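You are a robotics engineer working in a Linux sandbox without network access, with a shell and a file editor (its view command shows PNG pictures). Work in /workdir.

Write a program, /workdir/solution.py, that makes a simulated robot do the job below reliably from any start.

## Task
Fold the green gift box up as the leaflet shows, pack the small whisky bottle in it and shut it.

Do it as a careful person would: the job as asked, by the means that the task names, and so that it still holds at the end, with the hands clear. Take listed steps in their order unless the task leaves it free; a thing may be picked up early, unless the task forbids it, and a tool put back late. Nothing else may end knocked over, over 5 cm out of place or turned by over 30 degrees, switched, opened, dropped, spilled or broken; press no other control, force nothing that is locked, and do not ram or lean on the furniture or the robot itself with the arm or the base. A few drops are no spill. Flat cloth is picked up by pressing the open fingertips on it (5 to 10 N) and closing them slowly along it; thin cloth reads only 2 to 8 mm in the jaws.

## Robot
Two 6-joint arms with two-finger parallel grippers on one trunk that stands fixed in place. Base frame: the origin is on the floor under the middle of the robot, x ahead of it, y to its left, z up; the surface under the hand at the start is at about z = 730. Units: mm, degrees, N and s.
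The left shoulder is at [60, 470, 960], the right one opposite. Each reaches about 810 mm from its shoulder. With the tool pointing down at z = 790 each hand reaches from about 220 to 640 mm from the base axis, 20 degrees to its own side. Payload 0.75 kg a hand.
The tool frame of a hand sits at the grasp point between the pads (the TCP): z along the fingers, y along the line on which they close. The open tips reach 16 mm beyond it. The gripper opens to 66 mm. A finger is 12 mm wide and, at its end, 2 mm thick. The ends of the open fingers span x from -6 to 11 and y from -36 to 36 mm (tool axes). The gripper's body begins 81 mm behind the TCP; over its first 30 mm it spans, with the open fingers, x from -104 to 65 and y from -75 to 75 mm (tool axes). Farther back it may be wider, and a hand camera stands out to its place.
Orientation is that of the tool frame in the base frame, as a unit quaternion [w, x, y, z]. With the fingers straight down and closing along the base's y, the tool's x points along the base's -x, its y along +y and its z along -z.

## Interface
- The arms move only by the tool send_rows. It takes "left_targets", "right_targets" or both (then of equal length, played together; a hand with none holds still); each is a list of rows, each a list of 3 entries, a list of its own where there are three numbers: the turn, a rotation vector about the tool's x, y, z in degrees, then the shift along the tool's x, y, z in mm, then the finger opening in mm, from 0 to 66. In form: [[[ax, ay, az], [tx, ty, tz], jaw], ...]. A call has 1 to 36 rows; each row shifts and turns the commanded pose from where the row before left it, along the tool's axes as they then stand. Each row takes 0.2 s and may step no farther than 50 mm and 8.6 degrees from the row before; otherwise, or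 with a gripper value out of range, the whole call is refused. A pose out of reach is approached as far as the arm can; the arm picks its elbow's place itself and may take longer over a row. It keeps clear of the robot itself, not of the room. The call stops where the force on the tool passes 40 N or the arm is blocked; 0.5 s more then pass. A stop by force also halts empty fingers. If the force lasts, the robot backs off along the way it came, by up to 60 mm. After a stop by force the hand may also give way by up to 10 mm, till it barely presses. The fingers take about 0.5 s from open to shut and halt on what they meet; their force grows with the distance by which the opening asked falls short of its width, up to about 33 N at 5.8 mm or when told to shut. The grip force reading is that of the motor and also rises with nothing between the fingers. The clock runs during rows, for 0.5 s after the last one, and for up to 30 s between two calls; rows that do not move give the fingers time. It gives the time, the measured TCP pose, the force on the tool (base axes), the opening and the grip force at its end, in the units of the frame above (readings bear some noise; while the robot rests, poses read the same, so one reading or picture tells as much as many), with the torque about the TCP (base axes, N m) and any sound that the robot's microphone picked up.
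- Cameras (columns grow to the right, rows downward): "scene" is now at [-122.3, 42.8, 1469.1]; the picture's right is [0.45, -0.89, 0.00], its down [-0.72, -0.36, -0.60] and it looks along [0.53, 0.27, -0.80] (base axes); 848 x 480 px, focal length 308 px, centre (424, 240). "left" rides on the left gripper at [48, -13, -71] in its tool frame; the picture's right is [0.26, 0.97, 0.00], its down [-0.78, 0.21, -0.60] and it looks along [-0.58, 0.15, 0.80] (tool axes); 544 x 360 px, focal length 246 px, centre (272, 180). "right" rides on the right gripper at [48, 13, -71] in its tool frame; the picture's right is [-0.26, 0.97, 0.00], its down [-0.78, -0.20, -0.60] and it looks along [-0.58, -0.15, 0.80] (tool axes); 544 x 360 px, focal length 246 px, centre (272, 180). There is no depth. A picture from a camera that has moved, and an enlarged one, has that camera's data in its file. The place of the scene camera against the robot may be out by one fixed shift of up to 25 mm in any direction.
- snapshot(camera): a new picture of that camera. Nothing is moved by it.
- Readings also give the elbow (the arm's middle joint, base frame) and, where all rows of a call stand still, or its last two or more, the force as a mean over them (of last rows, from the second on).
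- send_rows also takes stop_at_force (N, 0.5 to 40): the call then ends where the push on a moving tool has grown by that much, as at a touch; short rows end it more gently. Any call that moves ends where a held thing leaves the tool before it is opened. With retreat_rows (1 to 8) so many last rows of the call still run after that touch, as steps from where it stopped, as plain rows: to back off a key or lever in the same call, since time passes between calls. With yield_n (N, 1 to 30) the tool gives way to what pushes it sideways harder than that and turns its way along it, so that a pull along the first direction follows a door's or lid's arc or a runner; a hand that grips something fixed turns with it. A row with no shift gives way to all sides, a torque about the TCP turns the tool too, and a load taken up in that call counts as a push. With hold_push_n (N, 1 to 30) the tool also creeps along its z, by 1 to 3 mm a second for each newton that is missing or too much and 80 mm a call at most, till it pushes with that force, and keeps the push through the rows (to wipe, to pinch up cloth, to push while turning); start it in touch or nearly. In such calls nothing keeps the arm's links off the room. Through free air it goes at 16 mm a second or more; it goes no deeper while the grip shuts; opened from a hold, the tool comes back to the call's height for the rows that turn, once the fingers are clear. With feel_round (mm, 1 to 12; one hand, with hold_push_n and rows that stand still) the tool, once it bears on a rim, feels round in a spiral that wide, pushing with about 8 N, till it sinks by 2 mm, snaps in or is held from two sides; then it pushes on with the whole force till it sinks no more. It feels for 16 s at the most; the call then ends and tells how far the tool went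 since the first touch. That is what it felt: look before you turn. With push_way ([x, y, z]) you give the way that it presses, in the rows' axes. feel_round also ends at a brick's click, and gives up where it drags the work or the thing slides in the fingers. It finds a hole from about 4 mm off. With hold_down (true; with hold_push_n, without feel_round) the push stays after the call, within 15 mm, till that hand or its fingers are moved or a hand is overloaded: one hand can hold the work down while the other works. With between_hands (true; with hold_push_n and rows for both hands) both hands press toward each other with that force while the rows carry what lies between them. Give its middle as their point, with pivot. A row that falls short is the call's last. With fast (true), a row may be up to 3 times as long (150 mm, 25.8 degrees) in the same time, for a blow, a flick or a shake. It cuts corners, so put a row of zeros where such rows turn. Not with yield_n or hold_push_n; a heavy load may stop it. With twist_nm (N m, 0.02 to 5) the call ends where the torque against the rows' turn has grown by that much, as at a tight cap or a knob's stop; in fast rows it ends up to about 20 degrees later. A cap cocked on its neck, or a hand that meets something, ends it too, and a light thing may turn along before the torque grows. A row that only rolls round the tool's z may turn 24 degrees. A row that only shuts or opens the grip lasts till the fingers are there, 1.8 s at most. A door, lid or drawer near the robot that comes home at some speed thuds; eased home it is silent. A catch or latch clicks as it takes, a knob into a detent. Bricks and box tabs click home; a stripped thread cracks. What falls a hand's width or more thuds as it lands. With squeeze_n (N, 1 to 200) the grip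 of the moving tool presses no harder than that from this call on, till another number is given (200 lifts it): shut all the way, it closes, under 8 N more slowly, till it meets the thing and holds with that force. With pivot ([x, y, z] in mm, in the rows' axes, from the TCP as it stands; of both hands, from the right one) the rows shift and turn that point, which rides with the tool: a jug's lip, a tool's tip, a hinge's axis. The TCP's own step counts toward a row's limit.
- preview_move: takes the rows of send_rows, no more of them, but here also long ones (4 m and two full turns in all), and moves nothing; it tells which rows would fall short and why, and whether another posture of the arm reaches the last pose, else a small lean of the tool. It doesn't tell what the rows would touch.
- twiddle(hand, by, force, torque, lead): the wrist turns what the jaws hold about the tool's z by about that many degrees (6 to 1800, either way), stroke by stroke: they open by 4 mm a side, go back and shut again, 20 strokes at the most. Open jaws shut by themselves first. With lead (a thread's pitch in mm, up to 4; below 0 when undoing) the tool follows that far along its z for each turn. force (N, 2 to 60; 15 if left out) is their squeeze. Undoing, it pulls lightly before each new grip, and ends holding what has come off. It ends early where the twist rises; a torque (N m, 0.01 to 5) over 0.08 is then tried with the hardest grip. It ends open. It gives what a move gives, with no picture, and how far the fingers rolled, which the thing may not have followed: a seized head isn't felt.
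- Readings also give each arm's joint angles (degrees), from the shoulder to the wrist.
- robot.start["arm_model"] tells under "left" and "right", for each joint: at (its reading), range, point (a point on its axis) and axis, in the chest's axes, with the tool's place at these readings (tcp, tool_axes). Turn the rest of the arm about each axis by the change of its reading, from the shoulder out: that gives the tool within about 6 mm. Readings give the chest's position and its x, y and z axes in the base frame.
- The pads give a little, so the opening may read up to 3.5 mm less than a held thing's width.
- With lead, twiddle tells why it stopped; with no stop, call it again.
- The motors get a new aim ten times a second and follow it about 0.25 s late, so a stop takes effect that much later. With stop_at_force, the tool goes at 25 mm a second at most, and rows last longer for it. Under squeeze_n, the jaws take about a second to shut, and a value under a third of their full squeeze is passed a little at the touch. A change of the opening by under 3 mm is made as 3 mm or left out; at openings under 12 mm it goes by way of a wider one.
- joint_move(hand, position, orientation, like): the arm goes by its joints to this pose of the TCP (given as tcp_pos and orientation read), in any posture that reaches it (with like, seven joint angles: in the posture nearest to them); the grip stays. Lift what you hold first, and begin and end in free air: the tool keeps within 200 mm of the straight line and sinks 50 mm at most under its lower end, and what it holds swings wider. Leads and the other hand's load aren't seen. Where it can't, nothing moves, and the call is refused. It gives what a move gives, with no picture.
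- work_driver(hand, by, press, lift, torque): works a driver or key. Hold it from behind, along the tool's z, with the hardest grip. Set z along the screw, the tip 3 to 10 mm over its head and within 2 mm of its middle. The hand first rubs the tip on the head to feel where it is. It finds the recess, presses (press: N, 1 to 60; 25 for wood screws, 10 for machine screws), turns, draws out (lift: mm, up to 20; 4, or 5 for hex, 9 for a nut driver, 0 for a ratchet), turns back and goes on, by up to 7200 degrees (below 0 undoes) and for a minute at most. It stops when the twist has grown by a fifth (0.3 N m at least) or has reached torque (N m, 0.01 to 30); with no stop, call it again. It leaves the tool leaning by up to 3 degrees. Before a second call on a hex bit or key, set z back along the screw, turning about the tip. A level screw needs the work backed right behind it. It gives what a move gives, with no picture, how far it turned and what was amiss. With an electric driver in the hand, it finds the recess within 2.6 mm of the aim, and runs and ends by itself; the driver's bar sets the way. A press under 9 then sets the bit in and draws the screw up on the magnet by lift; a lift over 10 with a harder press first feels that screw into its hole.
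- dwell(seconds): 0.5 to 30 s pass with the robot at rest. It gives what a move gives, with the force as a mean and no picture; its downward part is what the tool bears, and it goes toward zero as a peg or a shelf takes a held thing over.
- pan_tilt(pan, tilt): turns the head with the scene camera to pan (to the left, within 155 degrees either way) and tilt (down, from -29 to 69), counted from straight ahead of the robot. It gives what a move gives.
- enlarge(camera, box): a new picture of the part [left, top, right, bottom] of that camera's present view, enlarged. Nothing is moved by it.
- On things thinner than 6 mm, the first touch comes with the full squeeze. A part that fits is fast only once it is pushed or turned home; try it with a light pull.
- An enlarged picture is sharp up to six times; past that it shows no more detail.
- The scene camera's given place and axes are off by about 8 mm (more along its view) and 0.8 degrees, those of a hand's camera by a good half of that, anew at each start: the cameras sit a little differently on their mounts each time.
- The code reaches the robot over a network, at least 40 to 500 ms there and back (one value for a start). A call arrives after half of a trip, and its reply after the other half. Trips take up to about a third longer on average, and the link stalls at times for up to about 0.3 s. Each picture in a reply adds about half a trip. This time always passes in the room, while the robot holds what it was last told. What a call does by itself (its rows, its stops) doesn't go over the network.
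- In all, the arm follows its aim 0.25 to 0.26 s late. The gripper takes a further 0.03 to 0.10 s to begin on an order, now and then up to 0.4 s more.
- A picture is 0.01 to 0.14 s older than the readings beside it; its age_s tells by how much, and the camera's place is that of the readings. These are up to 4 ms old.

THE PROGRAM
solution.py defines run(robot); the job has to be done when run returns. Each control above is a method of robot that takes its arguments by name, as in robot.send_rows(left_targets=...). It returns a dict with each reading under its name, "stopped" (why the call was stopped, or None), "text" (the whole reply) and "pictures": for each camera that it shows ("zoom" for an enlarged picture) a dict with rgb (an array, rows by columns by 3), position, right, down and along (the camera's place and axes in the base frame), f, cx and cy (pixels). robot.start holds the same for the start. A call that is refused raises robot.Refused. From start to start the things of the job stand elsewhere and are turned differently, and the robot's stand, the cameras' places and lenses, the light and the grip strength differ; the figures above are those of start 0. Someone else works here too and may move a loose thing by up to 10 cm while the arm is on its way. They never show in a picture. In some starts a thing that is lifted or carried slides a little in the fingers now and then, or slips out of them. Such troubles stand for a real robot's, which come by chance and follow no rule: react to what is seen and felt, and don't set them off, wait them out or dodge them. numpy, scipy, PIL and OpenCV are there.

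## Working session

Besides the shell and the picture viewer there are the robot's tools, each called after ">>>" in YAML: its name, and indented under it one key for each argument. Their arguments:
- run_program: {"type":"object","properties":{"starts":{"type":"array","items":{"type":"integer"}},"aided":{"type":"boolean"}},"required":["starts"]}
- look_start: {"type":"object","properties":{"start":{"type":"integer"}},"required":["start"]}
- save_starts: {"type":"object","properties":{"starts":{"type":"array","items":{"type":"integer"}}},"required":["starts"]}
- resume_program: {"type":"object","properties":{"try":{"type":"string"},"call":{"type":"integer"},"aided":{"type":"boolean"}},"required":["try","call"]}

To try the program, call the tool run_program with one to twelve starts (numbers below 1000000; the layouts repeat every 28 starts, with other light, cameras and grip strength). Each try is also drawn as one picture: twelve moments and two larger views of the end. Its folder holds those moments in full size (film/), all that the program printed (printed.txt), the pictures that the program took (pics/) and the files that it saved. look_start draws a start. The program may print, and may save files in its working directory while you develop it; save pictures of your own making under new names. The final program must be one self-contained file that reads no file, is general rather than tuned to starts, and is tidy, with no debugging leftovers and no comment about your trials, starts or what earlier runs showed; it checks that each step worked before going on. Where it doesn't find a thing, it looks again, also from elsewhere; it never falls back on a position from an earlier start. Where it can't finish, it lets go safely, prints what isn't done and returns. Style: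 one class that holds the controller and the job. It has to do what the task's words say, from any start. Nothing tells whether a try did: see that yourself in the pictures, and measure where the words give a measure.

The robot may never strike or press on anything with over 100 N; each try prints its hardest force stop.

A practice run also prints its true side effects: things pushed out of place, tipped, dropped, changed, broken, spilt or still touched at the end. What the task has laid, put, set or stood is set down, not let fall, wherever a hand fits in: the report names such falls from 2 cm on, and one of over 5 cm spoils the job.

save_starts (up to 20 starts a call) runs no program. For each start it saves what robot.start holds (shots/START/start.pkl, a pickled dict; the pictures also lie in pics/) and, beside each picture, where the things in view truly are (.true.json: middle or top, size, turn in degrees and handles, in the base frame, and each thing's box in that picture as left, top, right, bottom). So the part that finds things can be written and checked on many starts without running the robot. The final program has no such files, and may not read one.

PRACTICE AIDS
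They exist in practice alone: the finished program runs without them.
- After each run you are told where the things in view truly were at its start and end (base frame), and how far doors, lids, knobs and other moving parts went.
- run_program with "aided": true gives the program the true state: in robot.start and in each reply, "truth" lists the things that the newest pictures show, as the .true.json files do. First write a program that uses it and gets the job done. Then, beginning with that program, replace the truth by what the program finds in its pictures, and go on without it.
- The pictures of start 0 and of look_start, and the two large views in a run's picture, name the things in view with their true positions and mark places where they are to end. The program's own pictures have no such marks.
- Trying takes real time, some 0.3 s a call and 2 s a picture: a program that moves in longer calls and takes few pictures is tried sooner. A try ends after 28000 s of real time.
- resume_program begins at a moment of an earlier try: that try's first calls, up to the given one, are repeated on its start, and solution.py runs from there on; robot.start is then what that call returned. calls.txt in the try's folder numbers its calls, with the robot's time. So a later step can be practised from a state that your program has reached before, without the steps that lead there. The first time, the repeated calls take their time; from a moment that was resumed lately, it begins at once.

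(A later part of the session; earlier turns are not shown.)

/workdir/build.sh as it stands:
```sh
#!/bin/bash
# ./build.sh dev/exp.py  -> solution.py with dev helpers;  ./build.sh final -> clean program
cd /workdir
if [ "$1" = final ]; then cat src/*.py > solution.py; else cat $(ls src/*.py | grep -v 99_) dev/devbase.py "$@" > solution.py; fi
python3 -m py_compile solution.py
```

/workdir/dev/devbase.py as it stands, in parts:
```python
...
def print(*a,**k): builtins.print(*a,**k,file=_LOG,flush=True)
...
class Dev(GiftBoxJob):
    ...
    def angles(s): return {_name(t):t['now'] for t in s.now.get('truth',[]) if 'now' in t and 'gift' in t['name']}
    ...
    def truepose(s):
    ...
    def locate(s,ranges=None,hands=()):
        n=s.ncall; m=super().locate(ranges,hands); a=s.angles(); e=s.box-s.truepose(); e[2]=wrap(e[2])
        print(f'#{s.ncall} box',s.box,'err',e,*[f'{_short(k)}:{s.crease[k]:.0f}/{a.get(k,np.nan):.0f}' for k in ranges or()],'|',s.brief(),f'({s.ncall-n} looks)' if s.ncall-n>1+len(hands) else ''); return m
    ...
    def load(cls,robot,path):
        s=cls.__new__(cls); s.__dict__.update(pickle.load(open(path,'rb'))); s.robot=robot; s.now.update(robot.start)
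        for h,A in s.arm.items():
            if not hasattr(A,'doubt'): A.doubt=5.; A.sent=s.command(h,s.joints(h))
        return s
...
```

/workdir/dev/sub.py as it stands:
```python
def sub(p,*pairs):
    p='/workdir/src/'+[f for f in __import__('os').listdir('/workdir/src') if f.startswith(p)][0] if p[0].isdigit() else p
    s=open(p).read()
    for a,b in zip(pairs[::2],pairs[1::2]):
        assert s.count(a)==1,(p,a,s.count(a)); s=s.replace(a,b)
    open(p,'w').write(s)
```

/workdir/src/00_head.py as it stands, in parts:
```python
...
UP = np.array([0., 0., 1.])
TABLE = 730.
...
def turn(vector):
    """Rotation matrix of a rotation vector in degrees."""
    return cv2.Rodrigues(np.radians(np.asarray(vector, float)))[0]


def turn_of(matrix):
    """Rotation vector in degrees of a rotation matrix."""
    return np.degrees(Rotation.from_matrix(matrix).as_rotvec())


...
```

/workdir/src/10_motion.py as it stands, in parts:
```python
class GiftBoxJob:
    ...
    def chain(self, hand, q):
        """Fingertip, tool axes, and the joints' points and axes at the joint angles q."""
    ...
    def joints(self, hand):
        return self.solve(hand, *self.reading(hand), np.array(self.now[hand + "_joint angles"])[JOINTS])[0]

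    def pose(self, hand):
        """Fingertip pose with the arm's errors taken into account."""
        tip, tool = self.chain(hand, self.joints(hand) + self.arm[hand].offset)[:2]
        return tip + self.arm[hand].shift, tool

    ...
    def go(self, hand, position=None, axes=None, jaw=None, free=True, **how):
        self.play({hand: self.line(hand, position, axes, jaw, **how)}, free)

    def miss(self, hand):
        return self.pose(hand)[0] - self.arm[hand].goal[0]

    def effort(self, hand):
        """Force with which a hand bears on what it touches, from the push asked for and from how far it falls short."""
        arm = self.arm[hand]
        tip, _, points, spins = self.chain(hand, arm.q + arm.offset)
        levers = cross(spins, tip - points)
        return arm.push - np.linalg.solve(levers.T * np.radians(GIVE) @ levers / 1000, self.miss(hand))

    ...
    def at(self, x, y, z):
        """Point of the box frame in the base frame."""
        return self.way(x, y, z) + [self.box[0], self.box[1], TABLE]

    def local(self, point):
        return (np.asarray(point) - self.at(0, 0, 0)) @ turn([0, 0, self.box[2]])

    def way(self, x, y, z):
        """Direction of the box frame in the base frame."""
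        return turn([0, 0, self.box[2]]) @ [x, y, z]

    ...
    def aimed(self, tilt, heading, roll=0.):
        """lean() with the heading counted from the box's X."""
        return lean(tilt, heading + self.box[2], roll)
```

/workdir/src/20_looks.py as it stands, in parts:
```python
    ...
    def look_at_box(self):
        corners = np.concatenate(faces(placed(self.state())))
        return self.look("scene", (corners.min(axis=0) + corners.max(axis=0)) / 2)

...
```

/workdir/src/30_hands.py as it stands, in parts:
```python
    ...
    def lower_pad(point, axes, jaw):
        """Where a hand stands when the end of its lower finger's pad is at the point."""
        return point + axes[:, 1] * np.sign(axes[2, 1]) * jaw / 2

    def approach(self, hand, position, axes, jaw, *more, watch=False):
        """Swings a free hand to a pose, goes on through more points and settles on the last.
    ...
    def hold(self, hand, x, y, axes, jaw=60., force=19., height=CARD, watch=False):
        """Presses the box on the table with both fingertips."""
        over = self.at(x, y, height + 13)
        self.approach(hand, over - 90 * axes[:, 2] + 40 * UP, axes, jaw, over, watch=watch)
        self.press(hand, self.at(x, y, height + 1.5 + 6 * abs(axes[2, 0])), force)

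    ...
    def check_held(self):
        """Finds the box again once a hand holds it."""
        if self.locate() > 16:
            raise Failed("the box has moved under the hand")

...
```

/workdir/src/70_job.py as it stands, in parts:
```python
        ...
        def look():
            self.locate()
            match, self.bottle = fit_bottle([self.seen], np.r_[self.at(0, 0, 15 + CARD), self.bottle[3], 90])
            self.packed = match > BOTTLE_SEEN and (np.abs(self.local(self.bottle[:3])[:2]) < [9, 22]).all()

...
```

>>> run_program:
  starts: [9,26,4]
  aided: true

```text
start 9: the program ran to its end; ended at 500 s after 249 calls; force stops 4, the hardest at 40 N; side effects: none; picture: runs/051_start9/film.png
truly, at the start (base frame, mm): green gift box middle [315.0, 14.0, 731.0], turned 29.0 degrees; small whisky bottle middle [399.0, 293.0, 796.0], turned 137.0 degrees; green gift box inside top [313.0, 17.0, 732.0], turned 29.0 degrees; green gift box left front ear middle [262.0, -96.0, 731.0], turned to -0.0 degrees (shut 90.0, open 0.0); green gift box left outer wall middle [226.0, -36.0, 731.0], turned to -0.0 degrees (shut 90.0, open 0.0); green gift box front wall middle [350.0, -49.0, 731.0], turned to 0.0 degrees (shut 90.0, open 0.0); green gift box left wall top middle [206.0, -47.0, 731.0], turned to -0.0 degrees (shut 90.0, open 0.0); green gift box left inner wall middle [186.0, -59.0, 731.0], turned to -0.0 degrees (shut 90.0, open 0.0); green gift box back wall middle [279.0, 77.0, 731.0], turned to -0.0 degrees (shut 90.0, open 0.0); green gift box right front ear middle [436.0, 1.0, 731.0], turned to -0.0 degrees (shut 90.0, open 0.0); green gift box right outer wall middle [404.0, 64.0, 731.0], turned to -0.0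 degrees (shut 90.0, open 0.0); green gift box right wall top middle [424.0, 75.0, 731.0], turned to -0.0 degrees (shut 90.0, open 0.0); green gift box lid middle [245.0, 139.0, 731.0], turned to -0.0 degrees (shut 90.0, open 0.0); green gift box right back ear middle [367.0, 124.0, 731.0], turned to 0.0 degrees (shut 90.0, open 0.0); green gift box right inner wall middle [444.0, 86.0, 731.0], turned to -0.0 degrees (shut 90.0, open 0.0); green gift box right lid wing middle [320.0, 184.0, 731.0], turned to 0.0 degrees (shut 90.0, open 0.0)
truly, at the end (base frame, mm): green gift box middle [380.0, 66.0, 731.0], turned -73.0 degrees; small whisky bottle middle [552.0, 298.0, 744.0], turned -180.0 degrees; green gift box inside top [384.0, 67.0, 732.0], turned -73.0 degrees; green gift box left inner wall middle [335.0, 207.0, 731.0], turned to 0.0 degrees (shut 90.0, open 0.0); green gift box left wall top middle [342.0, 186.0, 731.0], turned to 0.4 degrees (shut 90.0, open 0.0); green gift box left back ear middle [417.0, 183.0, 731.0], turned to 0.2 degrees (shut 90.0, open 0.0); green gift box left outer wall middle [349.0, 163.0, 731.0], turned to 0.2 degrees (shut 90.0, open 0.0); folded red t-shirt middle [402.0, -414.0, 759.0], turned -89.0 degrees; green gift box left lid wing middle [492.0, 193.0, 731.0], turned to 0.1 degrees (shut 90.0, open 0.0); green gift box left front ear middle [283.0, 140.0, 731.0], turned to 0.1 degrees (shut 90.0, open 0.0); folded red t-shirt middle [419.0, -409.0, 739.0], turned -91.0 degrees; green gift box back wall middle [449.0, 88.0, 731.0], turned to 0.0 degrees (shut 90.0, open 0.0); green gift box right inner wall middle [424.0, -75.0, 731.0], turned to 0.1 degrees (shut 90.0, open 0.0); end post middle [446.0, 455.0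, 753.0], turned 90.0 degrees; green gift box lid middle [516.0, 109.0, 731.0], turned to -0.0 degrees (shut 90.0, open 0.0); green gift box right front ear middle [343.0, -50.0, 731.0], turned to 0.1 degrees (shut 90.0, open 0.0)
truly, parts that move: green gift box left front ear turns from 90 (shut) to 0 (open) degrees: -0 at the start, -0 to 0.1 on the way, 0.1 at the end; green gift box left outer wall turns from 90 (shut) to 0 (open) degrees: -0 at the start, -0.1 to 0.3 on the way, 0.2 at the end; green gift box front wall turns from 90 (shut) to 0 (open) degrees: 0 at the start, 0 to 13.9 on the way, 0.1 at the end; green gift box left wall top turns from 90 (shut) to 0 (open) degrees: -0 at the start, -0 to 0.5 on the way, 0.4 at the end; green gift box left inner wall turns from 90 (shut) to 0 (open) degrees: -0 at the start, -0 to -0 on the way, 0 at the end; green gift box back wall turns from 90 (shut) to 0 (open) degrees: -0 at the start, -0.1 to -0 on the way, 0 at the end; green gift box right front ear turns from 90 (shut) to 0 (open) degrees: -0 at the start, -0 to 0.1 on the way, 0.1 at the end; green gift box right outer wall turns from 90 (shut) to 0 (open) degrees: -0 at the start, -0.1 to 0.2 on the way, 0.1 at the end

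start 26: the program ran to its end; ended at 1057 s after 502 calls; force stops 0; side effects: none; picture: runs/051_start26/film.png
truly, at the start (base frame, mm): green gift box middle [465.0, -133.0, 731.0], turned -179.0 degrees; small whisky bottle middle [488.0, 171.0, 796.0], turned 177.0 degrees; green gift box inside top [465.0, -137.0, 732.0], turned -179.0 degrees; green gift box right back ear middle [367.0, -205.0, 731.0], turned to 0.0 degrees (shut 90.0, open 0.0); green gift box right lid wing middle [380.0, -279.0, 731.0], turned to 0.0 degrees (shut 90.0, open 0.0); green gift box right wall top middle [340.0, -134.0, 731.0], turned to 0.0 degrees (shut 90.0, open 0.0); green gift box right inner wall middle [317.0, -135.0, 731.0], turned to 0.0 degrees (shut 90.0, open 0.0); green gift box right outer wall middle [363.0, -134.0, 731.0], turned to -0.0 degrees (shut 90.0, open 0.0); green gift box lid middle [467.0, -276.0, 731.0], turned to -0.0 degrees (shut 90.0, open 0.0); green gift box back wall middle [466.0, -205.0, 731.0], turned to -0.0 degrees (shut 90.0, open 0.0); green gift box tuck flap middle [468.0, -343.0, 731.0], turned to -0.0 degrees (shut 90.0, open 0.0); green gift box right front ear middle [364.0, -64.0, 731.0], turned to -0.0 degrees (shut 90.0, open 0.0); brass finial middle [363.0, 330.0, 743.0], turned 90.0 degrees; green gift box left lid wing middle [555.0, -277.0, 731.0], turned to 0.0 degrees (shut 90.0, open 0.0); green gift box front wall middle [464.0, -61.0, 731.0], turned to 0.0 degrees (shut 90.0, open 0.0); green gift box left back ear middle [566.0, -202.0, 731.0], turned to 0.0 degrees (shut 90.0, open 0.0)
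truly, at the end (base frame, mm): green gift box middle [379.0, 12.0, 731.0], turned -89.0 degrees; green gift box inside top [383.0, 12.0, 732.0], turned -89.0 degrees; brass finial middle [363.0, 330.0, 743.0], turned 90.0 degrees; green gift box left wall top middle [377.0, 91.0, 773.0], turned to 88.0 degrees (shut 90.0, open 0.0); brass finial middle [363.0, 400.0, 743.0], turned 90.0 degrees; green gift box right wall top middle [381.0, -67.0, 773.0], turned to 86.6 degrees (shut 90.0, open 0.0); green gift box left outer wall middle [377.0, 93.0, 752.0], turned to 89.3 degrees (shut 90.0, open 0.0); green gift box left lid wing middle [375.0, 85.0, 756.0], turned to 88.4 degrees (shut 90.0, open 0.0); green gift box left inner wall middle [377.0, 88.0, 753.0], turned to 91.0 degrees (shut 90.0, open 0.0); end post middle [546.0, 305.0, 753.0], turned 90.0 degrees; green gift box right outer wall middle [381.0, -69.0, 752.0], turned to 89.3 degrees (shut 90.0, open 0.0); green gift box right lid wing middle [378.0, -61.0, 756.0], turned to 88.4 degrees (shut 90.0, open 0.0); green gift box right inner wall middle [380.0, -64.0, 753.0], turned to 92.4 degrees (shut 90.0, open 0.0); end post middle [546.0, 385.0, 753.0], turned 90.0 degrees; green gift box lid middle [379.0, 12.0, 771.0], turned to 90.2 degrees (shut 90.0, open 0.0); green gift box tuck flap middle [329.0, 11.0, 752.0], turned to 89.3 degrees (shut 90.0, open 0.0)
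truly, parts that move: green gift box right back ear turns from 90 (shut) to 0 (open) degrees: 0 at the start, -28 to 161.4 on the way, 89.4 at the end; green gift box right lid wing turns from 90 (shut) to 0 (open) degrees: 0 at the start, -0.8 to 162.8 on the way, 88.4 at the end; green gift box right wall top turns from 90 (shut) to 0 (open) degrees: 0 at the start, -1.1 to 88.7 on the way, 86.6 at the end; green gift box right inner wall turns from 90 (shut) to 0 (open) degrees: 0 at the start, -1 to 108.1 on the way, 92.4 at the end; green gift box right outer wall turns from 90 (shut) to 0 (open) degrees: -0 at the start, -0 to 89.9 on the way, 89.3 at the end; green gift box lid turns from 90 (shut) to 0 (open) degrees: -0 at the start, -68 to 90.2 on the way, 90.2 at the end; green gift box back wall turns from 90 (shut) to 0 (open) degrees: -0 at the start, -0 to 153.9 on the way, 91.5 at the end; green gift box tuck flap turns from 90 (shut) to 0 (open) degrees: -0 at the start, -0 to 126.5 on the way, 89.3 at the end

start 4: the program ran to its end; ended at 1145 s after 543 calls; force stops 0; side effects: none; picture: runs/051_start4/film.png
truly, at the start (base frame, mm): green gift box middle [329.0, -105.0, 731.0], turned -72.0 degrees; small whisky bottle middle [407.0, 124.0, 796.0], turned -108.0 degrees; green gift box inside top [333.0, -103.0, 732.0], turned -72.0 degrees; green gift box left inner wall middle [283.0, 36.0, 731.0], turned to 0.0 degrees (shut 90.0, open 0.0); green gift box left back ear middle [365.0, 12.0, 731.0], turned to 0.0 degrees (shut 90.0, open 0.0); green gift box left wall top middle [290.0, 14.0, 731.0], turned to 0.0 degrees (shut 90.0, open 0.0); green gift box left outer wall middle [297.0, -8.0, 731.0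], turned to -0.0 degrees (shut 90.0, open 0.0); green gift box left lid wing middle [440.0, 24.0, 731.0], turned to 0.0 degrees (shut 90.0, open 0.0); green gift box right wall top middle [369.0, -224.0, 731.0], turned to 0.0 degrees (shut 90.0, open 0.0); green gift box right inner wall middle [376.0, -245.0, 731.0], turned to 0.0 degrees (shut 90.0, open 0.0); green gift box right outer wall middle [361.0, -201.0, 731.0], turned to -0.0 degrees (shut 90.0, open 0.0); green gift box right front ear middle [294.0, -222.0, 731.0], turned to -0.0 degrees (shut 90.0, open 0.0); green gift box left front ear middle [231.0, -32.0, 731.0], turned to -0.0 degrees (shut 90.0, open 0.0); green gift box right back ear middle [428.0, -177.0, 731.0], turned to 0.0 degrees (shut 90.0, open 0.0); green gift box back wall middle [398.0, -82.0, 731.0], turned to -0.0 degrees (shut 90.0, open 0.0); end post middle [446.0, 305.0, 753.0], turned 90.0 degrees
truly, at the end (base frame, mm): green gift box middle [360.0, 22.0, 731.0], turned -87.0 degrees; small whisky bottle middle [365.0, 22.0, 746.0], turned 3.0 degrees; end post middle [446.0, 305.0, 753.0], turned 90.0 degrees; green gift box left lid wing middle [355.0, 95.0, 790.0], turned to 86.8 degrees (shut 90.0, open 0.0); green gift box left wall top middle [356.0, 101.0, 773.0], turned to 94.9 degrees (shut 90.0, open 0.0); brass finial middle [263.0, 330.0, 743.0], turned 90.0 degrees; end post middle [446.0, 385.0, 753.0], turned 90.0 degrees; green gift box left outer wall middle [356.0, 103.0, 752.0], turned to 89.4 degrees (shut 90.0, open 0.0); green gift box left inner wall middle [357.0, 98.0, 752.0], turned to 84.1 degrees (shut 90.0, open 0.0); green gift box right lid wing middle [361.0, -51.0, 790.0], turned to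 88.0 degrees (shut 90.0, open 0.0); green gift box right wall top middle [364.0, -57.0, 773.0], turned to 88.0 degrees (shut 90.0, open 0.0); green gift box tuck flap middle [310.0, 20.0, 833.0], turned to 16.9 degrees (shut 90.0, open 0.0); brass finial middle [263.0, 400.0, 743.0], turned 90.0 degrees; green gift box lid middle [368.0, 23.0, 801.0], turned to 55.1 degrees (shut 90.0, open 0.0); green gift box right outer wall middle [364.0, -59.0, 752.0], turned to 89.3 degrees (shut 90.0, open 0.0); green gift box right inner wall middle [363.0, -54.0, 753.0], turned to 91.0 degrees (shut 90.0, open 0.0)
truly, parts that move: green gift box left inner wall turns from 90 (shut) to 0 (open) degrees: 0 at the start, 0 to 108.1 on the way, 84.1 at the end; green gift box left back ear turns from 90 (shut) to 0 (open) degrees: 0 at the start, -39.3 to 160.2 on the way, 89.4 at the end; green gift box left wall top turns from 90 (shut) to 0 (open) degrees: 0 at the start, -0.5 to 103.1 on the way, 94.9 at the end; green gift box left outer wall turns from 90 (shut) to 0 (open) degrees: -0 at the start, -0 to 90.5 on the way, 89.4 at the end; green gift box left lid wing turns from 90 (shut) to 0 (open) degrees: 0 at the start, 0 to 153.8 on the way, 86.8 at the end; green gift box right wall top turns from 90 (shut) to 0 (open) degrees: 0 at the start, -1.6 to 94.9 on the way, 88 at the end; green gift box right inner wall turns from 90 (shut) to 0 (open) degrees: 0 at the start, -1.5 to 108.4 on the way, 91 at the end; green gift box right outer wall turns from 90 (shut) to 0 (open) degrees: -0 at the start, -0 to 90.1 on the way, 89.3 at the end
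```

```bash
cd /workdir; cp -r src bak/src_051; grep -v " at \[" runs/051_start26/log.txt | cut -c1-170 | awk '/== front/{f=1} f'
```

```text
#147 == front 0
#151 box [393.8 -25.3 -92.3] err [ 1.7 -2.7  0. ] |  
#156 box [397.3 -24.9 -90.1] err [ 1.4 -2.6 -0. ] front:5/4 |  
#160 box [399.6 -24.3 -88.9] err [ 1.5 -2.6 -0.2] front:28/27 |  
#174 box [401.2 -27.1 -88.7] err [ 2.2 -2.6 -0.1] front:94/nan lfe:-33/-34 rfe:-35/-34 |  
#174 == back 0
#202 box [405.5 -27.3 -88.4] err [ 2.  -2.5 -0. ] back:41/nan lid:1/nan front:93/nan |  
#202 == back 0
#209 box [406.1 -28.4 -88.3] err [ 2.2 -2.7 -0. ] |  
#229 box [402.4 -31.1 -90.3] err [ 2.4 -2.9 -0.3] back:87/nan lid:-0/1 front:92/nan lbe:-11/nan rbe:-10/-10 |  
#229 == sliding the box 0
#240 box [390.6 -26.2 -89.8] err [ 2.6 -2.9  0.2] |  
#240 == right front ear and right back ear 0
#246 box [389.5 -26.4 -90.3] err [ 2.8 -2.6  0.2] |  
#256 box [391.4 -26.1 -89.7] err [ 2.3 -2.5 -0.1] |  
#269 box [393.5 -27.6 -89.7] err [ 1.5 -2.3  0.3] rfe:85/84 rbe:89/87 front:90/nan back:82/nan |  
#269 == left front ear and left back ear 0
#275 box [393.3 -27.6 -89.5] err [ 2.4 -2.5  0. ] |  
#285 box [394.7 -27.8 -90. ] err [ 2.4 -2.5  0.1] |  
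#298 box [395.2 -26.4 -90.3] err [ 3.2 -2.2 -0.3] lfe:85/nan lbe:88/nan front:89/nan back:84/nan |  
#298 == the right side wall 0
  !! 312 heard: click
#320 box [399.1 -25.5 -90.3] err [ 3.1 -2.  -0.3] ro:87/89 rt:26/87 ri:89/92 |  
#320 == the left side wall 0
  !! 335 heard: click
#344 box [406.4 -28.9 -90. ] err [ 3.4 -2.1 -0. ] lo:90/nan lt:43/89 li:75/nan |  
#344 == sliding the box 0
#355 box [389.   11.  -89.8] err [ 3.3 -2.5 -0. ] |  
#358 box [389.8  11.2 -90. ] err [ 4.1 -2.3 -0.3] lid:-1/nan |  
#358 == right wing 0
#367 box [391.9  11.2 -90.1] err [ 2.8 -2.4 -0.1] |  
#380 box [386.5   7.7 -90.8] err [ 4.  -2.1 -0.4] rw:26/26 lid:-2/nan |  
#380 == right wing 1
#386 box [389.7   6.9 -90.9] err [ 3.  -2.3 -0.3] |  
#400 box [387.6   5.2 -91.4] err [ 4.1 -2.3 -0.4] rw:86/86 lid:-1/nan |  
#400 == left wing 0
#409 box [389.9   4.7 -91.4] err [ 2.9 -2.1 -0.2] |  
#424 box [387.7   7.6 -91.1] err [ 3.7 -1.9 -0.4] lw:34/33 lid:-0/nan |  
#424 == left wing 1
#430 box [389.2   8.3 -91. ] err [ 3.2 -2.1  0.2] |  
#443 box [388.2   9.3 -90.8] err [ 3.7 -2.2 -0.4] lw:87/86 lid:-1/nan |  
#443 == lid and tuck 0
#450 box [387.5   8.  -90.7] err [ 3.3 -2.4 -0. ] |  
#464 box [385.8   7.2 -91.6] err [ 3.6 -2.3 -0.2] lid:-32/nan tuck:53/nan |  
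#464 == packing the bottle 0
#468 bottle [553.7 203.5 745.  269.6  90. ] true (551.0, 206.0, 744.0, -180.0, 90) 
#474 box [384.6   6.9 -91.1] err [ 2.5 -2.4  0.1] |  
#481 box [384.    7.3 -90.7] err [ 3.  -2.2  0. ] |  
#481 == lid 0
#486 box [383.1   6.2 -90.9] err [ 2.5 -3.4  0.1] |  
#502 box [382.4  10.  -89. ] err [ 3.4 -2.2 -0.4] lid:92/90 tuck:87/nan |  
END OK 502 t 1056.4 {'rw': 88, 'tuck': 89, 'lid': 90, 'rbe': 89, 'back': 92, 'lw': 88, 'lbe': 89, 'ro': 89, 'rt': 87, 'ri': 92, 'lfe': 89, 'front': 89, 'li': 91, 'lt': 88
```

View /workdir/runs/051_start26/film.png

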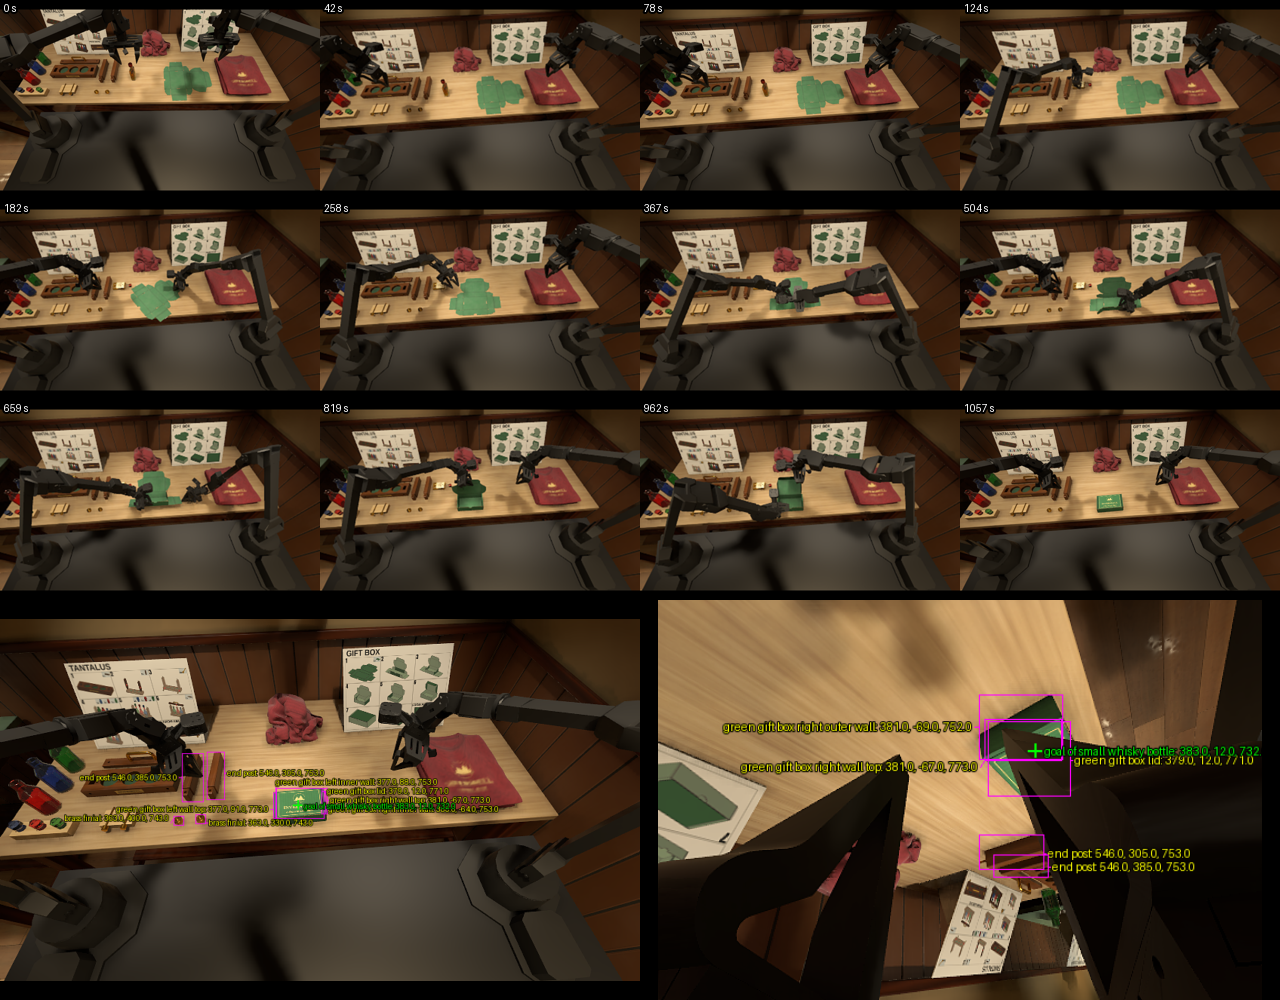

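```bash
cd /workdir && ls -l --time-style=full-iso runs/051_start*/{solution.py,log.txt} runs/050_start4/log.txt | cut -c30-; awk '/== front/{f=1} f' runs/051_start9/log.txt | cut -c1-200 | head -60
```

```text
0 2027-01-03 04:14:36.916445170 +0000 runs/050_start4/log.txt
6 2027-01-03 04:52:00.792552441 +0000 runs/051_start26/log.txt
1 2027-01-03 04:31:48.803300952 +0000 runs/051_start26/solution.py
6 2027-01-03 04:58:15.352570348 +0000 runs/051_start4/log.txt
1 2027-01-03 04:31:48.563516755 +0000 runs/051_start4/solution.py
5 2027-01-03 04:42:57.600526473 +0000 runs/051_start9/log.txt
1 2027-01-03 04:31:48.459226770 +0000 runs/051_start9/solution.py
#170 == front 0
#173 go press  l at [-17.   27.7   7.9] miss [-1.  -0.3  0.5] E [ 1.9  1.1 -9.8] w 34.0
#174 go press  l at [-16.7  27.8   7.7] miss [-0.7 -0.2  0.3] E [ -0.7  -0.4 -20.3] w 34.0
#175 box [364.2  68.6 -90.7] err [-2.8  1.5 -0.1] |  
#179 pry fold_front  r at [ 36.3 -43.7  23.6] miss [ 6.3 18.7 -1.4] E [ 0.9 -1.3  2.8] w 57.0
#179 pry fold_front  l at [-19.5  28.2   8.2] miss [-2.4  0.9  0.9] E [  1.2  -1.3 -22. ] w 33.8
#180 box [371.3  69.4 -86.3] err [-2.8  1.5 -0. ] front:1/0 |  
#181 pry fold_front  r at [ 32.6 -66.2  13.3] miss [2.6 5.2 0.4] E [-0.3 -0.9 -0. ] w 57.0
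#182 settle pry  r at [ 30.3 -72.7  11.8] miss [ 0.3 -1.3 -1.1] E [-0.1  0.2  0.6] w 57.0
#184 pry fold_front  r at [ 37.5 -44.4  23. ] miss [ 7.5 18.  -2. ] E [ 1.1 -1.6  3.6] w 57.0
#184 pry fold_front  l at [-17.   22.7   8.1] miss [-2.3  1.3  0.7] E [  1.   -1.6 -21.7] w 33.5
#185 box [371.7  69.2 -86.1] err [-2.8  1.4 -0. ] front:1/0 |  
#186 pry fold_front  r at [ 30.  -73.9  11.9] miss [-0.  -2.5 -1. ] E [-0.3  0.6  0.3] w 57.0
#187 settle pry  r at [ 29.6 -69.6  13.5] miss [-0.4  1.8  0.6] E [ 0.5 -0.6  0.1] w 57.0
  !! stopped 188 stopped in row 12 (left hand): the force on the tool passed its limit at 40 N (the readings are from after the stop); the commanded pose is now the measured one
front: stopped in row 12 (left hand): the force on the tool passed its limit at 40 N (the readings are from after the stop); the commanded pose is now the measured one
#197 box [368.8  69.3 -84.1] err [-2.3  1.7  0. ] front:-0/0 lfe:1/0 rfe:2/nan |  
#197 == front 1
#200 go press  l at [-17.   28.2   7.9] miss [-1.   0.2  0.5] E [ 2.   0.9 -9.8] w 33.8
#201 go press  l at [-16.6  28.6   7.9] miss [-0.6  0.6  0.5] E [ -0.9  -0.5 -20.3] w 34.0
#202 box [369.9  67.9 -84.3] err [-2.7  1.5 -0.1] |  
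  !! stopped 207 stopped in row 11 (left hand): the force on the tool passed its limit at 40 N (the readings are from after the stop); the commanded pose is now the measured one
front: stopped in row 11 (left hand): the force on the tool passed its limit at 40 N (the readings are from after the stop); the commanded pose is now the measured one
#216 box [372.6  68.5 -80.8] err [-2.   1.4  0.1] front:-1/0 lfe:-0/0 rfe:1/nan |  
#216 == front 2
#219 go press  l at [-17.1  27.5   8. ] miss [-1.1 -0.5  0.6] E [  3.2   1.6 -10.9] w 33.8
#220 go press  l at [-16.8  27.9   7.8] miss [-0.8 -0.1  0.4] E [ -1.2  -0.6 -19.9] w 34.3
#221 box [372.9  67.6 -81. ] err [-2.5  1.6 -0.1] |  
  !! stopped 223 stopped in row 14 (left hand): the force on the tool passed its limit at 40 N (the readings are from after the stop); the commanded pose is now the measured one
front: stopped in row 14 (left hand): the force on the tool passed its limit at 40 N (the readings are from after the stop); the commanded pose is now the measured one
#232 box [375.1  68.3 -75.9] err [-2.6  1.7 -0.1] front:-0/nan lfe:1/0 rfe:1/nan |  
#232 == front 3
#234 go press  l at [-17.2  28.5   8. ] miss [-1.2  0.5  0.6] E [  3.1   1.1 -10.7] w 34.0
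#235 go press  l at [-17.   28.6   7.6] miss [-1.   0.6  0.2] E [ -1.1  -0.5 -19.9] w 34.0
#236 box [375.8  67.2 -76. ] err [-2.7  1.3 -0.1] |  
  !! stopped 240 stopped in row 13 (left hand): the force on the tool passed its limit at 40 N (the readings are from after the stop); the commanded pose is now the measured one
front: stopped in row 13 (left hand): the force on the tool passed its limit at 40 N (the readings are from after the stop); the commanded pose is now the measured one
#249 box [377.4  67.8 -72.6] err [-2.5  1.7 -0. ] front:-0/nan lfe:0/0 rfe:2/0 |  
END FAILED raise_walls front did not come right
```

```bash
cd /workdir && grep -v " at \[" runs/051_start4/log.txt | cut -c1-170 | awk '/== front/{f=1} f' | sed 's/ err \[[^]]*\]//'
```

```text
#122 == front 0
#129 box [361.8 -32.7 -87.3] |  
#133 box [366.9 -32.  -84.1] front:0/0 |  
#138 box [370.5 -31.6 -82. ] front:2/2 |  
#142 box [374.7 -31.1 -79.8] front:24/24 |  
#154 box [376.9 -33.8 -78.8] front:90/nan lfe:-35/nan rfe:-36/-35 |  
#154 == back 0
#183 box [378.6 -28.7 -77.3] back:43/nan lid:-1/nan front:90/nan |  
#183 == back 0
#189 box [378.9 -29.6 -77.4] |  
#209 box [380.2 -31.1 -77.8] back:89/nan lid:1/nan front:90/nan lbe:-18/-18 rbe:-15/-18 |  
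#209 == sliding the box 0
#219 box [390.2 -27.4 -89.7] |  
#219 == right front ear and right back ear 0
#225 box [389.9 -27.6 -89.8] |  
#233 box [391.4 -27.5 -89.3] |  
#248 box [391.9 -28.8 -89.6] rfe:85/83 rbe:88/87 front:87/nan back:86/nan |  
#248 == left front ear and left back ear 0
#254 box [391.8 -28.8 -89.4] |  
#264 box [392.5 -29.  -89.5] |  
#278 box [393.2 -28.4 -89.5] lfe:85/nan lbe:90/nan front:87/nan back:83/nan |  
#278 == the right side wall 0
  !! 293 heard: click
#302 box [393.9 -29.  -90. ] ro:87/89 rt:27/88 ri:87/91 |  
#302 == the left side wall 0
  !! 316 heard: click
#325 box [400.4 -32.6 -90.5] lo:89/nan lt:31/nan li:90/nan |  
#325 == sliding the box 0
#337 box [389.9  10.2 -89.9] |  
#340 box [390.4  10.5 -90.3] lid:-2/nan |  
#340 == right wing 0
#347 box [393.3  10.7 -90.7] |  
#360 box [386.8   6.1 -91.4] rw:17/14 lid:1/nan |  
#360 == right wing 1
#368 box [387.5   7.2 -91.4] |  
#381 box [390.1   5.8 -91.6] rw:29/29 lid:0/nan |  
#381 == right wing 2
#387 box [392.4   6.  -92. ] |  
#401 box [394.7   5.9 -92. ] rw:93/88 lid:1/nan |  
#401 == left wing 0
#411 box [395.8   2.8 -91. ] |  
#428 box [398.    6.1 -91.9] lw:82/81 lid:-1/nan |  
#428 == lid and tuck 0
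#437 box [398.1   6.  -91.9] |  
#453 box [396.9   7.6 -92. ] lid:-30/nan tuck:52/nan |  
#453 == packing the bottle 0
#457 bottle [547.9 198.7 745.  270.2  90. ] true (551.0, 200.0, 744.0, 0.0, 90) 
#462 box [396.7   7.6 -91.9] |  
#469 box [396.5   6.9 -91.8] |  
#469 == lid 0
#474 box [391.9   5.6 -94.4] |  
#497 box [390.5  12.7 -93. ] lid:49/nan tuck:13/17 | tuck=17 
#497 == lid 1
#506 box [390.   13.  -92.8] |  
lid: the right hand cannot reach [354.  15. 827.]
#519 box [381.7  16.9 -87.9] lid:49/nan tuck:108/23 |  
#519 == lid 2
#525 box [381.   17.  -87.8] |  
#543 box [358.4  20.4 -87.7] lid:92/55 tuck:88/17 | lid=55 tuck=17 
END OK 543 t 1144.2 {'ri': 91, 'rt': 88, 'rfe': 89, 'ro': 89, 'rbe': 89, 'front': 89, 'rw': 88, 'back': 92, 'li': 84, 'lt': 95, 'lo': 89, 'lbe': 89, 'lid': 55, 'lfe': 89,
```

```bash
cd /workdir && cat > dev/e36.py <<'E'
def run(robot):
    j=Dev.load(robot,'/workdir/runs/051_start9/state_170.pkl'); j.overview=j.look('scene')
    j.hold("left", -16, 28, j.aimed(45, 0), jaw=34., force=17.); j.check_held()
    h=R; jaw=56.; x=10.
    def sh(tag):
        tip,ax=j.pose(h); pad=j.local(tip-ax[:,1]*np.sign(ax[2,1])*j.now['right_grip_width']/2); Rm=turn([0,0,j.box[2]])
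        print(f'#{j.ncall}',tag,'pad',pad,'tilt',turn_of(Rm.T@ax@j.arm[h].goal[1].T@Rm),'E',j.effort(h)@Rm,'front %.1f'%j.angles().get('front',np.nan),'box',j.local(np.r_[j.truepose()[:2],TABLE])[:2])
    for N,tilt in ((4,10),(4,3)):
        axes, inward = j.aimed(tilt, 90, -90), j.way(0, 1, 0)
        edge=j.lower_pad(j.at(x,-92.4,0),axes,jaw)
        j.approach(h, edge - 7 * inward + 60 * UP, axes, jaw, edge - 7 * inward + 8 * UP); j.look_at_box(); sh('above')
        j.go(h,edge-7*inward,push=-4*UP,speed=3.); sh('down')
        j.go(h,edge,push=N/2*inward-4*UP,speed=1.5); sh('fwd')
        j.go(h,push=N*inward-3*UP); sh('push')
        for d in (2,1,0): j.go(h,push=N*inward-d*UP); sh(f'down{d}')
        for z in range(1,15):
            j.go(h,edge+z*UP+z*z/82*inward,push=N*inward); sh(f'z{z}')
            if j.miss(h)@inward>6: break
        j.go(h,edge+30*UP); j.locate()
        if j.angles().get('front',0)>3: break
E
./build.sh dev/e36.py; sed -n '168,172p' runs/051_start9/calls.txt | cut -c1-150
```

```text
168 337.7 s send_rows
169 337.9 s enlarge
170 339.4 s snapshot
171 345.4 s send_rows
172 346.2 s send_rows
```

>>> resume_program:
  try: "051_start9"
  call: 170
  aided: true

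```text
start 9: the program ran to its end; ended at 397 s after 54 calls; force stops 0; side effects: gift box is still touched; picture: runs/052_start9/film.png
truly, at the start (base frame, mm): green gift box middle [315.0, 14.0, 731.0], turned 29.0 degrees; small whisky bottle middle [399.0, 293.0, 796.0], turned 137.0 degrees; green gift box inside top [313.0, 17.0, 732.0], turned 29.0 degrees; green gift box left front ear middle [262.0, -96.0, 731.0], turned to -0.0 degrees (shut 90.0, open 0.0); green gift box left outer wall middle [226.0, -36.0, 731.0], turned to -0.0 degrees (shut 90.0, open 0.0); green gift box front wall middle [350.0, -49.0, 731.0], turned to 0.0 degrees (shut 90.0, open 0.0); green gift box left wall top middle [206.0, -47.0, 731.0], turned to -0.0 degrees (shut 90.0, open 0.0); green gift box left inner wall middle [186.0, -59.0, 731.0], turned to -0.0 degrees (shut 90.0, open 0.0); green gift box back wall middle [279.0, 77.0, 731.0], turned to -0.0 degrees (shut 90.0, open 0.0); green gift box right front ear middle [436.0, 1.0, 731.0], turned to -0.0 degrees (shut 90.0, open 0.0); green gift box right outer wall middle [404.0, 64.0, 731.0], turned to -0.0 degrees (shut 90.0, open 0.0); green gift box right wall top middle [424.0, 75.0, 731.0], turned to -0.0 degrees (shut 90.0, open 0.0); green gift box lid middle [245.0, 139.0, 731.0], turned to -0.0 degrees (shut 90.0, open 0.0); green gift box right back ear middle [367.0, 124.0, 731.0], turned to 0.0 degrees (shut 90.0, open 0.0); green gift box right inner wall middle [444.0, 86.0, 731.0], turned to -0.0 degrees (shut 90.0, open 0.0); green gift box right lid wing middle [320.0, 184.0, 731.0], turned to 0.0 degrees (shut 90.0, open 0.0)
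truly, at the end (base frame, mm): green gift box middle [368.0, 67.0, 731.0], turned -90.0 degrees; small whisky bottle middle [552.0, 298.0, 744.0], turned -180.0 degrees; green gift box inside top [372.0, 67.0, 732.0], turned -90.0 degrees; green gift box front wall middle [297.0, 67.0, 731.0], turned to 0.3 degrees (shut 90.0, open 0.0); green gift box back wall middle [441.0, 67.0, 731.0], turned to 0.0 degrees (shut 90.0, open 0.0); green gift box left outer wall middle [368.0, 169.0, 731.0], turned to 0.1 degrees (shut 90.0, open 0.0); green gift box left back ear middle [439.0, 167.0, 731.0], turned to 0.1 degrees (shut 90.0, open 0.0); green gift box right front ear middle [298.0, -33.0, 731.0], turned to 0.0 degrees (shut 90.0, open 0.0); green gift box left wall top middle [368.0, 192.0, 731.0], turned to 0.4 degrees (shut 90.0, open 0.0); green gift box left front ear middle [298.0, 167.0, 731.0], turned to 0.1 degrees (shut 90.0, open 0.0); green gift box lid middle [511.0, 67.0, 731.0], turned to -0.0 degrees (shut 90.0, open 0.0); green gift box right outer wall middle [369.0, -35.0, 731.0], turned to 0.2 degrees (shut 90.0, open 0.0); green gift box left inner wall middle [368.0, 215.0, 731.0], turned to 0.0 degrees (shut 90.0, open 0.0); green gift box right back ear middle [439.0, -33.0, 731.0], turned to 0.1 degrees (shut 90.0, open 0.0); green gift box right wall top middle [369.0, -58.0, 731.0], turned to 0.4 degrees (shut 90.0, open 0.0); green gift box right inner wall middle [369.0, -81.0, 731.0], turned to 0.1 degrees (shut 90.0, open 0.0)
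truly, parts that move: green gift box left front ear turns from 90 (shut) to 0 (open) degrees: -0 at the start, -0 to 0.1 on the way, 0.1 at the end; green gift box left outer wall turns from 90 (shut) to 0 (open) degrees: -0 at the start, -0.1 to 0.1 on the way, 0.1 at the end; green gift box front wall turns from 90 (shut) to 0 (open) degrees: 0 at the start, 0 to 12.2 on the way, 0.3 at the end; green gift box left wall top turns from 90 (shut) to 0 (open) degrees: -0 at the start, -0 to 0.5 on the way, 0.4 at the end; green gift box left inner wall turns from 90 (shut) to 0 (open) degrees: -0 at the start, -0 to -0 on the way, 0 at the end; green gift box back wall turns from 90 (shut) to 0 (open) degrees: -0 at the start, -0.1 to -0 on the way, 0 at the end; green gift box right front ear turns from 90 (shut) to 0 (open) degrees: -0 at the start, -0 to -0 on the way, 0 at the end; green gift box right outer wall turns from 90 (shut) to 0 (open) degrees: -0 at the start, -0.1 to 0.2 on the way, 0.2 at the end
```

```bash
cd /workdir && cat runs/052_start9/log.txt | tr -s ' ' | cut -c1-150
```

```text
#176 box [364.1 68.8 -90.6] err [-2.6 1.3 -0.1] | 
#180 above pad [ 9.2 -99.2 7.7] tilt [ 0. 0.2 -0.1] E [ 0.6 -0.3 0.6] front 0.0 box [1.4 2.6]
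#181 down pad [ 12.1 -100.6 -0.8] tilt [-0.4 -0.6 -0.1] E [-1.3 0.6 -4.3] front 0.0 box [1.4 2.6]
#182 fwd pad [ 11.5 -98.4 -0.7] tilt [-0.5 -0.6 0.7] E [-1.8 3.6 -4.9] front 0.0 box [1.4 2.7]
#183 push pad [ 12.5 -91.6 -0.7] tilt [ 0.3 -0.6 0.6] E [-0.9 4.1 -3.2] front 0.0 box [1.3 3.1]
#184 down2 pad [ 12.5 -91.5 -0.6] tilt [ 0.5 -0.6 0.8] E [-0.9 4.1 -2.3] front 0.0 box [1.3 3.1]
#185 down1 pad [ 12.4 -91.4 -0.6] tilt [ 0.5 -0.6 0.8] E [-0.8 4. -1.2] front 0.1 box [1.3 3.1]
#186 down0 pad [ 12.5 -91.4 -0.6] tilt [ 0.5 -0.9 0.7] E [-0.9 4. -0.2] front 0.1 box [1.3 3.1]
#187 z1 pad [ 12.4 -91.4 -0.7] tilt [ 0.5 -0.9 0.9] E [-0.4 3.8 0.7] front 0.1 box [1.3 3.1]
#188 z2 pad [ 12.4 -91.4 -0.7] tilt [ 0.5 -0.9 0.9] E [0. 3.6 1.5] front 0.2 box [1.4 3.3]
#189 z3 pad [ 12.5 -91.3 -0.7] tilt [ 0.5 -1. 0.8] E [0.3 3.4 2.3] front 0.2 box [1.5 3.5]
#190 z4 pad [ 12.6 -91.3 -0.6] tilt [ 0.5 -1. 0.8] E [0.6 3.3 3. ] front 0.3 box [1.6 3.5]
#191 z5 pad [ 12.7 -91.2 -0.5] tilt [ 0.5 -1. 0.8] E [0.9 3.1 3.8] front 0.4 box [1.6 3.6]
#192 z6 pad [ 12.9 -91.2 -0.1] tilt [ 0.6 -1.1 0.8] E [1. 3. 4.2] front 0.6 box [1.5 3.7]
#193 z7 pad [ 13.1 -91.3 0.6] tilt [ 0.6 -1.1 0.8] E [0.9 3.1 4.3] front 1.8 box [1.5 3.7]
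#194 z8 pad [ 13.1 -91. 1.2] tilt [ 0.6 -1.1 0.8] E [1.1 3. 4.6] front 2.8 box [1.5 3.7]
#195 z9 pad [ 12.8 -90.9 1.6] tilt [ 0.6 -1.1 0.8] E [1.4 2.9 5.2] front 3.7 box [1.5 4. ]
#196 z10 pad [ 13.1 -90.9 2.5] tilt [ 0.6 -1.1 0.8] E [1.2 3. 5.1] front 4.4 box [1.5 4. ]
#197 z11 pad [ 22. -63.8 7.4] tilt [ 1.8 -1. -1.2] E [-0.7 -0.6 3.1] front 0.8 box [1.5 3.9]
#199 box [365.5 68.6 -90.1] err [-2.5 1.4 -0.1] | 
#202 above pad [ 10.3 -99.3 9. ] tilt [0.1 0. 0.1] E [-0.6 0.2 -1. ] front 0.8 box [1.4 2.7]
#203 down pad [ 11.1 -101.4 -1. ] tilt [-0.5 -0.5 0. ] E [-0.7 0.5 -3.7] front 0.8 box [1.4 2.7]
#204 fwd pad [ 10.5 -97.3 -1.1] tilt [-0.1 -0.6 0.8] E [-0.6 3. -3.9] front 0.8 box [1.4 2.7]
#205 push pad [ 10.9 -93.9 -1. ] tilt [ 0.3 -0.5 0.9] E [-0.2 4.2 -2.6] front 0.8 box [1.4 2.7]
#206 down2 pad [ 11. -92.5 -1. ] tilt [ 0.7 -0.6 0.9] E [-0. 3.9 -1.6] front 0.8 box [1.4 2.7]
#207 down1 pad [ 11. -92.5 -1. ] tilt [ 0.6 -0.8 0.9] E [ 0. 3.9 -0.5] front 0.9 box [1.4 2.7]
#208 down0 pad [ 11. -92.4 -1. ] tilt [ 0.6 -0.8 0.9] E [0.1 3.8 0.5] front 0.8 box [1.4 2.7]
#209 z1 pad [ 11. -92.5 -1. ] tilt [ 0.6 -0.8 0.9] E [0.4 3.7 1.3] front 0.9 box [1.4 2.7]
#210 z2 pad [ 11. -92.5 -1. ] tilt [ 0.6 -0.8 0.9] E [0.8 3.5 2.1] front 0.9 box [1.4 2.7]
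#211 z3 pad [ 11. -92.5 -1. ] tilt [ 0.6 -0.8 0.9] E [1.1 3.4 3. ] front 0.9 box [1.4 2.7]
#212 z4 pad [ 11. -92.5 -1. ] tilt [ 0.6 -0.8 0.9] E [1.5 3.2 3.8] front 0.9 box [1.4 2.7]
#213 z5 pad [ 11. -92.3 -0.6] tilt [ 0.6 -0.8 0.9] E [1.7 3.1 4.2] front 1.5 box [1.5 2.7]
#214 z6 pad [ 11.2 -92.2 -0.1] tilt [ 0.6 -0.8 0.9] E [1.7 3.1 4.6] front 2.0 box [1.5 2.7]
#215 z7 pad [ 11.1 -92.1 1. ] tilt [ 0.6 -0.8 0.9] E [1.7 3.1 4.5] front 3.6 box [1.5 2.7]
#216 z8 pad [ 11.1 -92. 2.7] tilt [ 0.5 -0.9 0.9] E [1.5 3.2 4. ] front 5.9 box [1.5 2.7]
#217 z9 pad [ 11.1 -91.9 2.8] tilt [ 0.5 -0.9 0.9] E [1.8 3.1 4.7] front 6.1 box [1.5 2.8]
#218 z10 pad [ 11.1 -91.9 3.2] tilt [ 0.5 -0.9 0.9] E [1.9 3.1 5.2] front 6.7 box [1.5 2.8]
#219 z11 pad [ 11.2 -91.9 3.7] tilt [ 0.5 -0.9 0.9] E [2. 3.1 5.5] front 7.3 box [1.5 2.8]
#220 z12 pad [ 11.1 -91.8 5.1] tilt [ 0.5 -0.9 0.8] E [1.8 3.2 5.1] front 9.1 box [1.5 2.8]
#221 z13 pad [ 11. -91.4 6.7] tilt [ 0.4 -0.9 0.8] E [1.7 3.2 4.7] front 11.5 box [1.5 2.8]
#222 z14 pad [ 11. -91.3 7.2] tilt [ 0.5 -1. 0.8] E [1.8 3.2 5. ] front 12.2 box [1.5 2.9]
#224 box [365.8 68.5 -90. ] err [-2.5 1.4 -0.1] | 
```

```bash
cd /workdir && cat > dev/fr3.py <<'E'
import pickle,numpy as np,os,sys
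np.set_printoptions(precision=2,suppress=True,linewidth=220,sign=' ',floatmode='fixed')
G={'__name__':'x'}; exec(''.join(open(f'/workdir/src/{f}').read() for f in sorted(os.listdir('/workdir/src')) if f<'99'),G)
cross=G['cross']; UP=G['UP']
rows=[]
for run in sys.argv[1:]:
  JL=pickle.load(open(f'/workdir/runs/{run}/joints.pkl','rb')); J=G['GiftBoxJob'].__new__(G['GiftBoxJob']); J.arm=pickle.load(open(f'/workdir/runs/{run}/state_end.pkl','rb'))['arm']
  for d in JL:
    if d['push'].any() or not (d['free'] or d['by'][0]=='withdraw'): continue
    tip,tool,pts,sp=J.chain(d['h'],d['q']); g=cross(sp,tip-100*tool[:,2]-pts)[:,2]/1000
    rows.append((d['by'][0],d['goal']-d['q'],d['way'],g,d['q']-d['q0'],d['miss']))
for j in (0,1,2):
  for kind in ('approach','withdraw','settle','stand_aside','calibrate'):
    o=[]
    for w in (1,-1):
      for lo,hi in ((0,.36),(.36,.45),(.45,1)):
        e=[r[1][j] for r in rows if r[0]==kind and r[2][j]==w and lo<=abs(r[3][1])<hi and (abs(r[4][j])>1 or kind=='settle')]
        o.append(f'{np.mean(e):5.2f}±{np.std(e):.2f}({len(e):2d})' if len(e)>2 else ' '*14)
    print('j',j,kind.ljust(11),*o[:3],'|',*o[3:])
E
python3 dev/fr3.py 051_start9 051_start26 051_start4; python3 - <<'E'
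import pickle,numpy as np
for run in ('050_start9','050_start26','050_start4'):
  rec,arm=pickle.load(open(f'/workdir/runs/{run}/rec.pkl','rb'))
  for h in ('left','right'):
    R=[r for r in rec if r['h']==h and r['tag'].startswith('slow')]; L=np.array([r['cmd']-r['q'] for r in R]).reshape(3,3,6)
    print(run,h,*[((l[1]-(l[0]+l[2])/2)/2)[:3].round(2) for l in L])
E
```

```text
j 0 approach    -0.02±0.07( 3)  0.02±0.12(33)  0.01±0.10(82) |                -0.12±0.07( 3)               
j 0 withdraw     0.12±0.19(20)                 0.00±0.13(11) |  0.06±0.18(74) -0.05±0.13(23)  0.02±0.08(28)
j 0 settle      -0.07±0.06( 3) -0.01±0.09( 9)  0.04±0.07(94) |                 0.00±0.05( 8) -0.02±0.07(29)
j 0 stand_aside                                              |  0.14±0.21(26)                              
j 0 calibrate                   0.02±0.08( 6)  0.06±0.09(26) |  0.00±0.17( 4) -0.00±0.11( 8)  0.00±0.09(13)
j 1 approach    -0.06±0.09( 3)  0.04±0.14(38)  0.05±0.17(87) |                                             
j 1 withdraw                                                 |  0.15±0.29(95) -0.12±0.30(36) -0.37±0.39(54)
j 1 settle                     -0.03±0.13( 7)  0.02±0.12(78) | -0.12±0.06( 3) -0.14±0.07(10) -0.21±0.12(45)
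j 1 stand_aside                                              |  0.42±0.27(27)                              
j 1 calibrate                  -0.03±0.14( 6)  0.01±0.21(27) |  0.14±0.06( 4) -0.06±0.15( 9) -0.30±0.23(12)
j 2 approach                   -0.01±0.19( 7)  0.15±0.33(14) |                 0.09±0.20(25)  0.15±0.32(74)
j 2 withdraw    -0.26±0.19(85) -0.07±0.17(32)  0.09±0.26(31) | -0.46±0.12( 7)                -0.47±0.53( 6)
j 2 settle       0.11±0.21( 3)  0.15±0.08(13)  0.16±0.19(99) |                 0.02±0.16( 4)  0.07±0.22(24)
j 2 stand_aside -0.28±0.16(21)                               | -0.40±0.12( 6)                              
j 2 calibrate   -0.04±0.10( 4) -0.00±0.11( 9)  0.05±0.22(14) |                 0.07±0.21( 6)  0.28±0.37(26)
050_start9 left [0.3  0.61 0.41] [0.3  0.57 0.46] [0.32 0.42 0.45]
050_start9 right [0.14 0.69 0.52] [0.22 0.58 0.46] [0.2  0.49 0.52]
050_start26 left [0.25 0.67 0.39] [0.26 0.7  0.4 ] [0.28 0.52 0.62]
050_start26 right [0.22 0.72 0.35] [0.33 0.76 0.28] [0.39 0.45 0.58]
050_start4 left [0.3  0.55 0.51] [0.28 0.67 0.55] [0.32 0.54 0.52]
050_start4 right [0.32 0.79 0.24] [0.17 0.66 0.28] [0.12 0.58 0.34]
```

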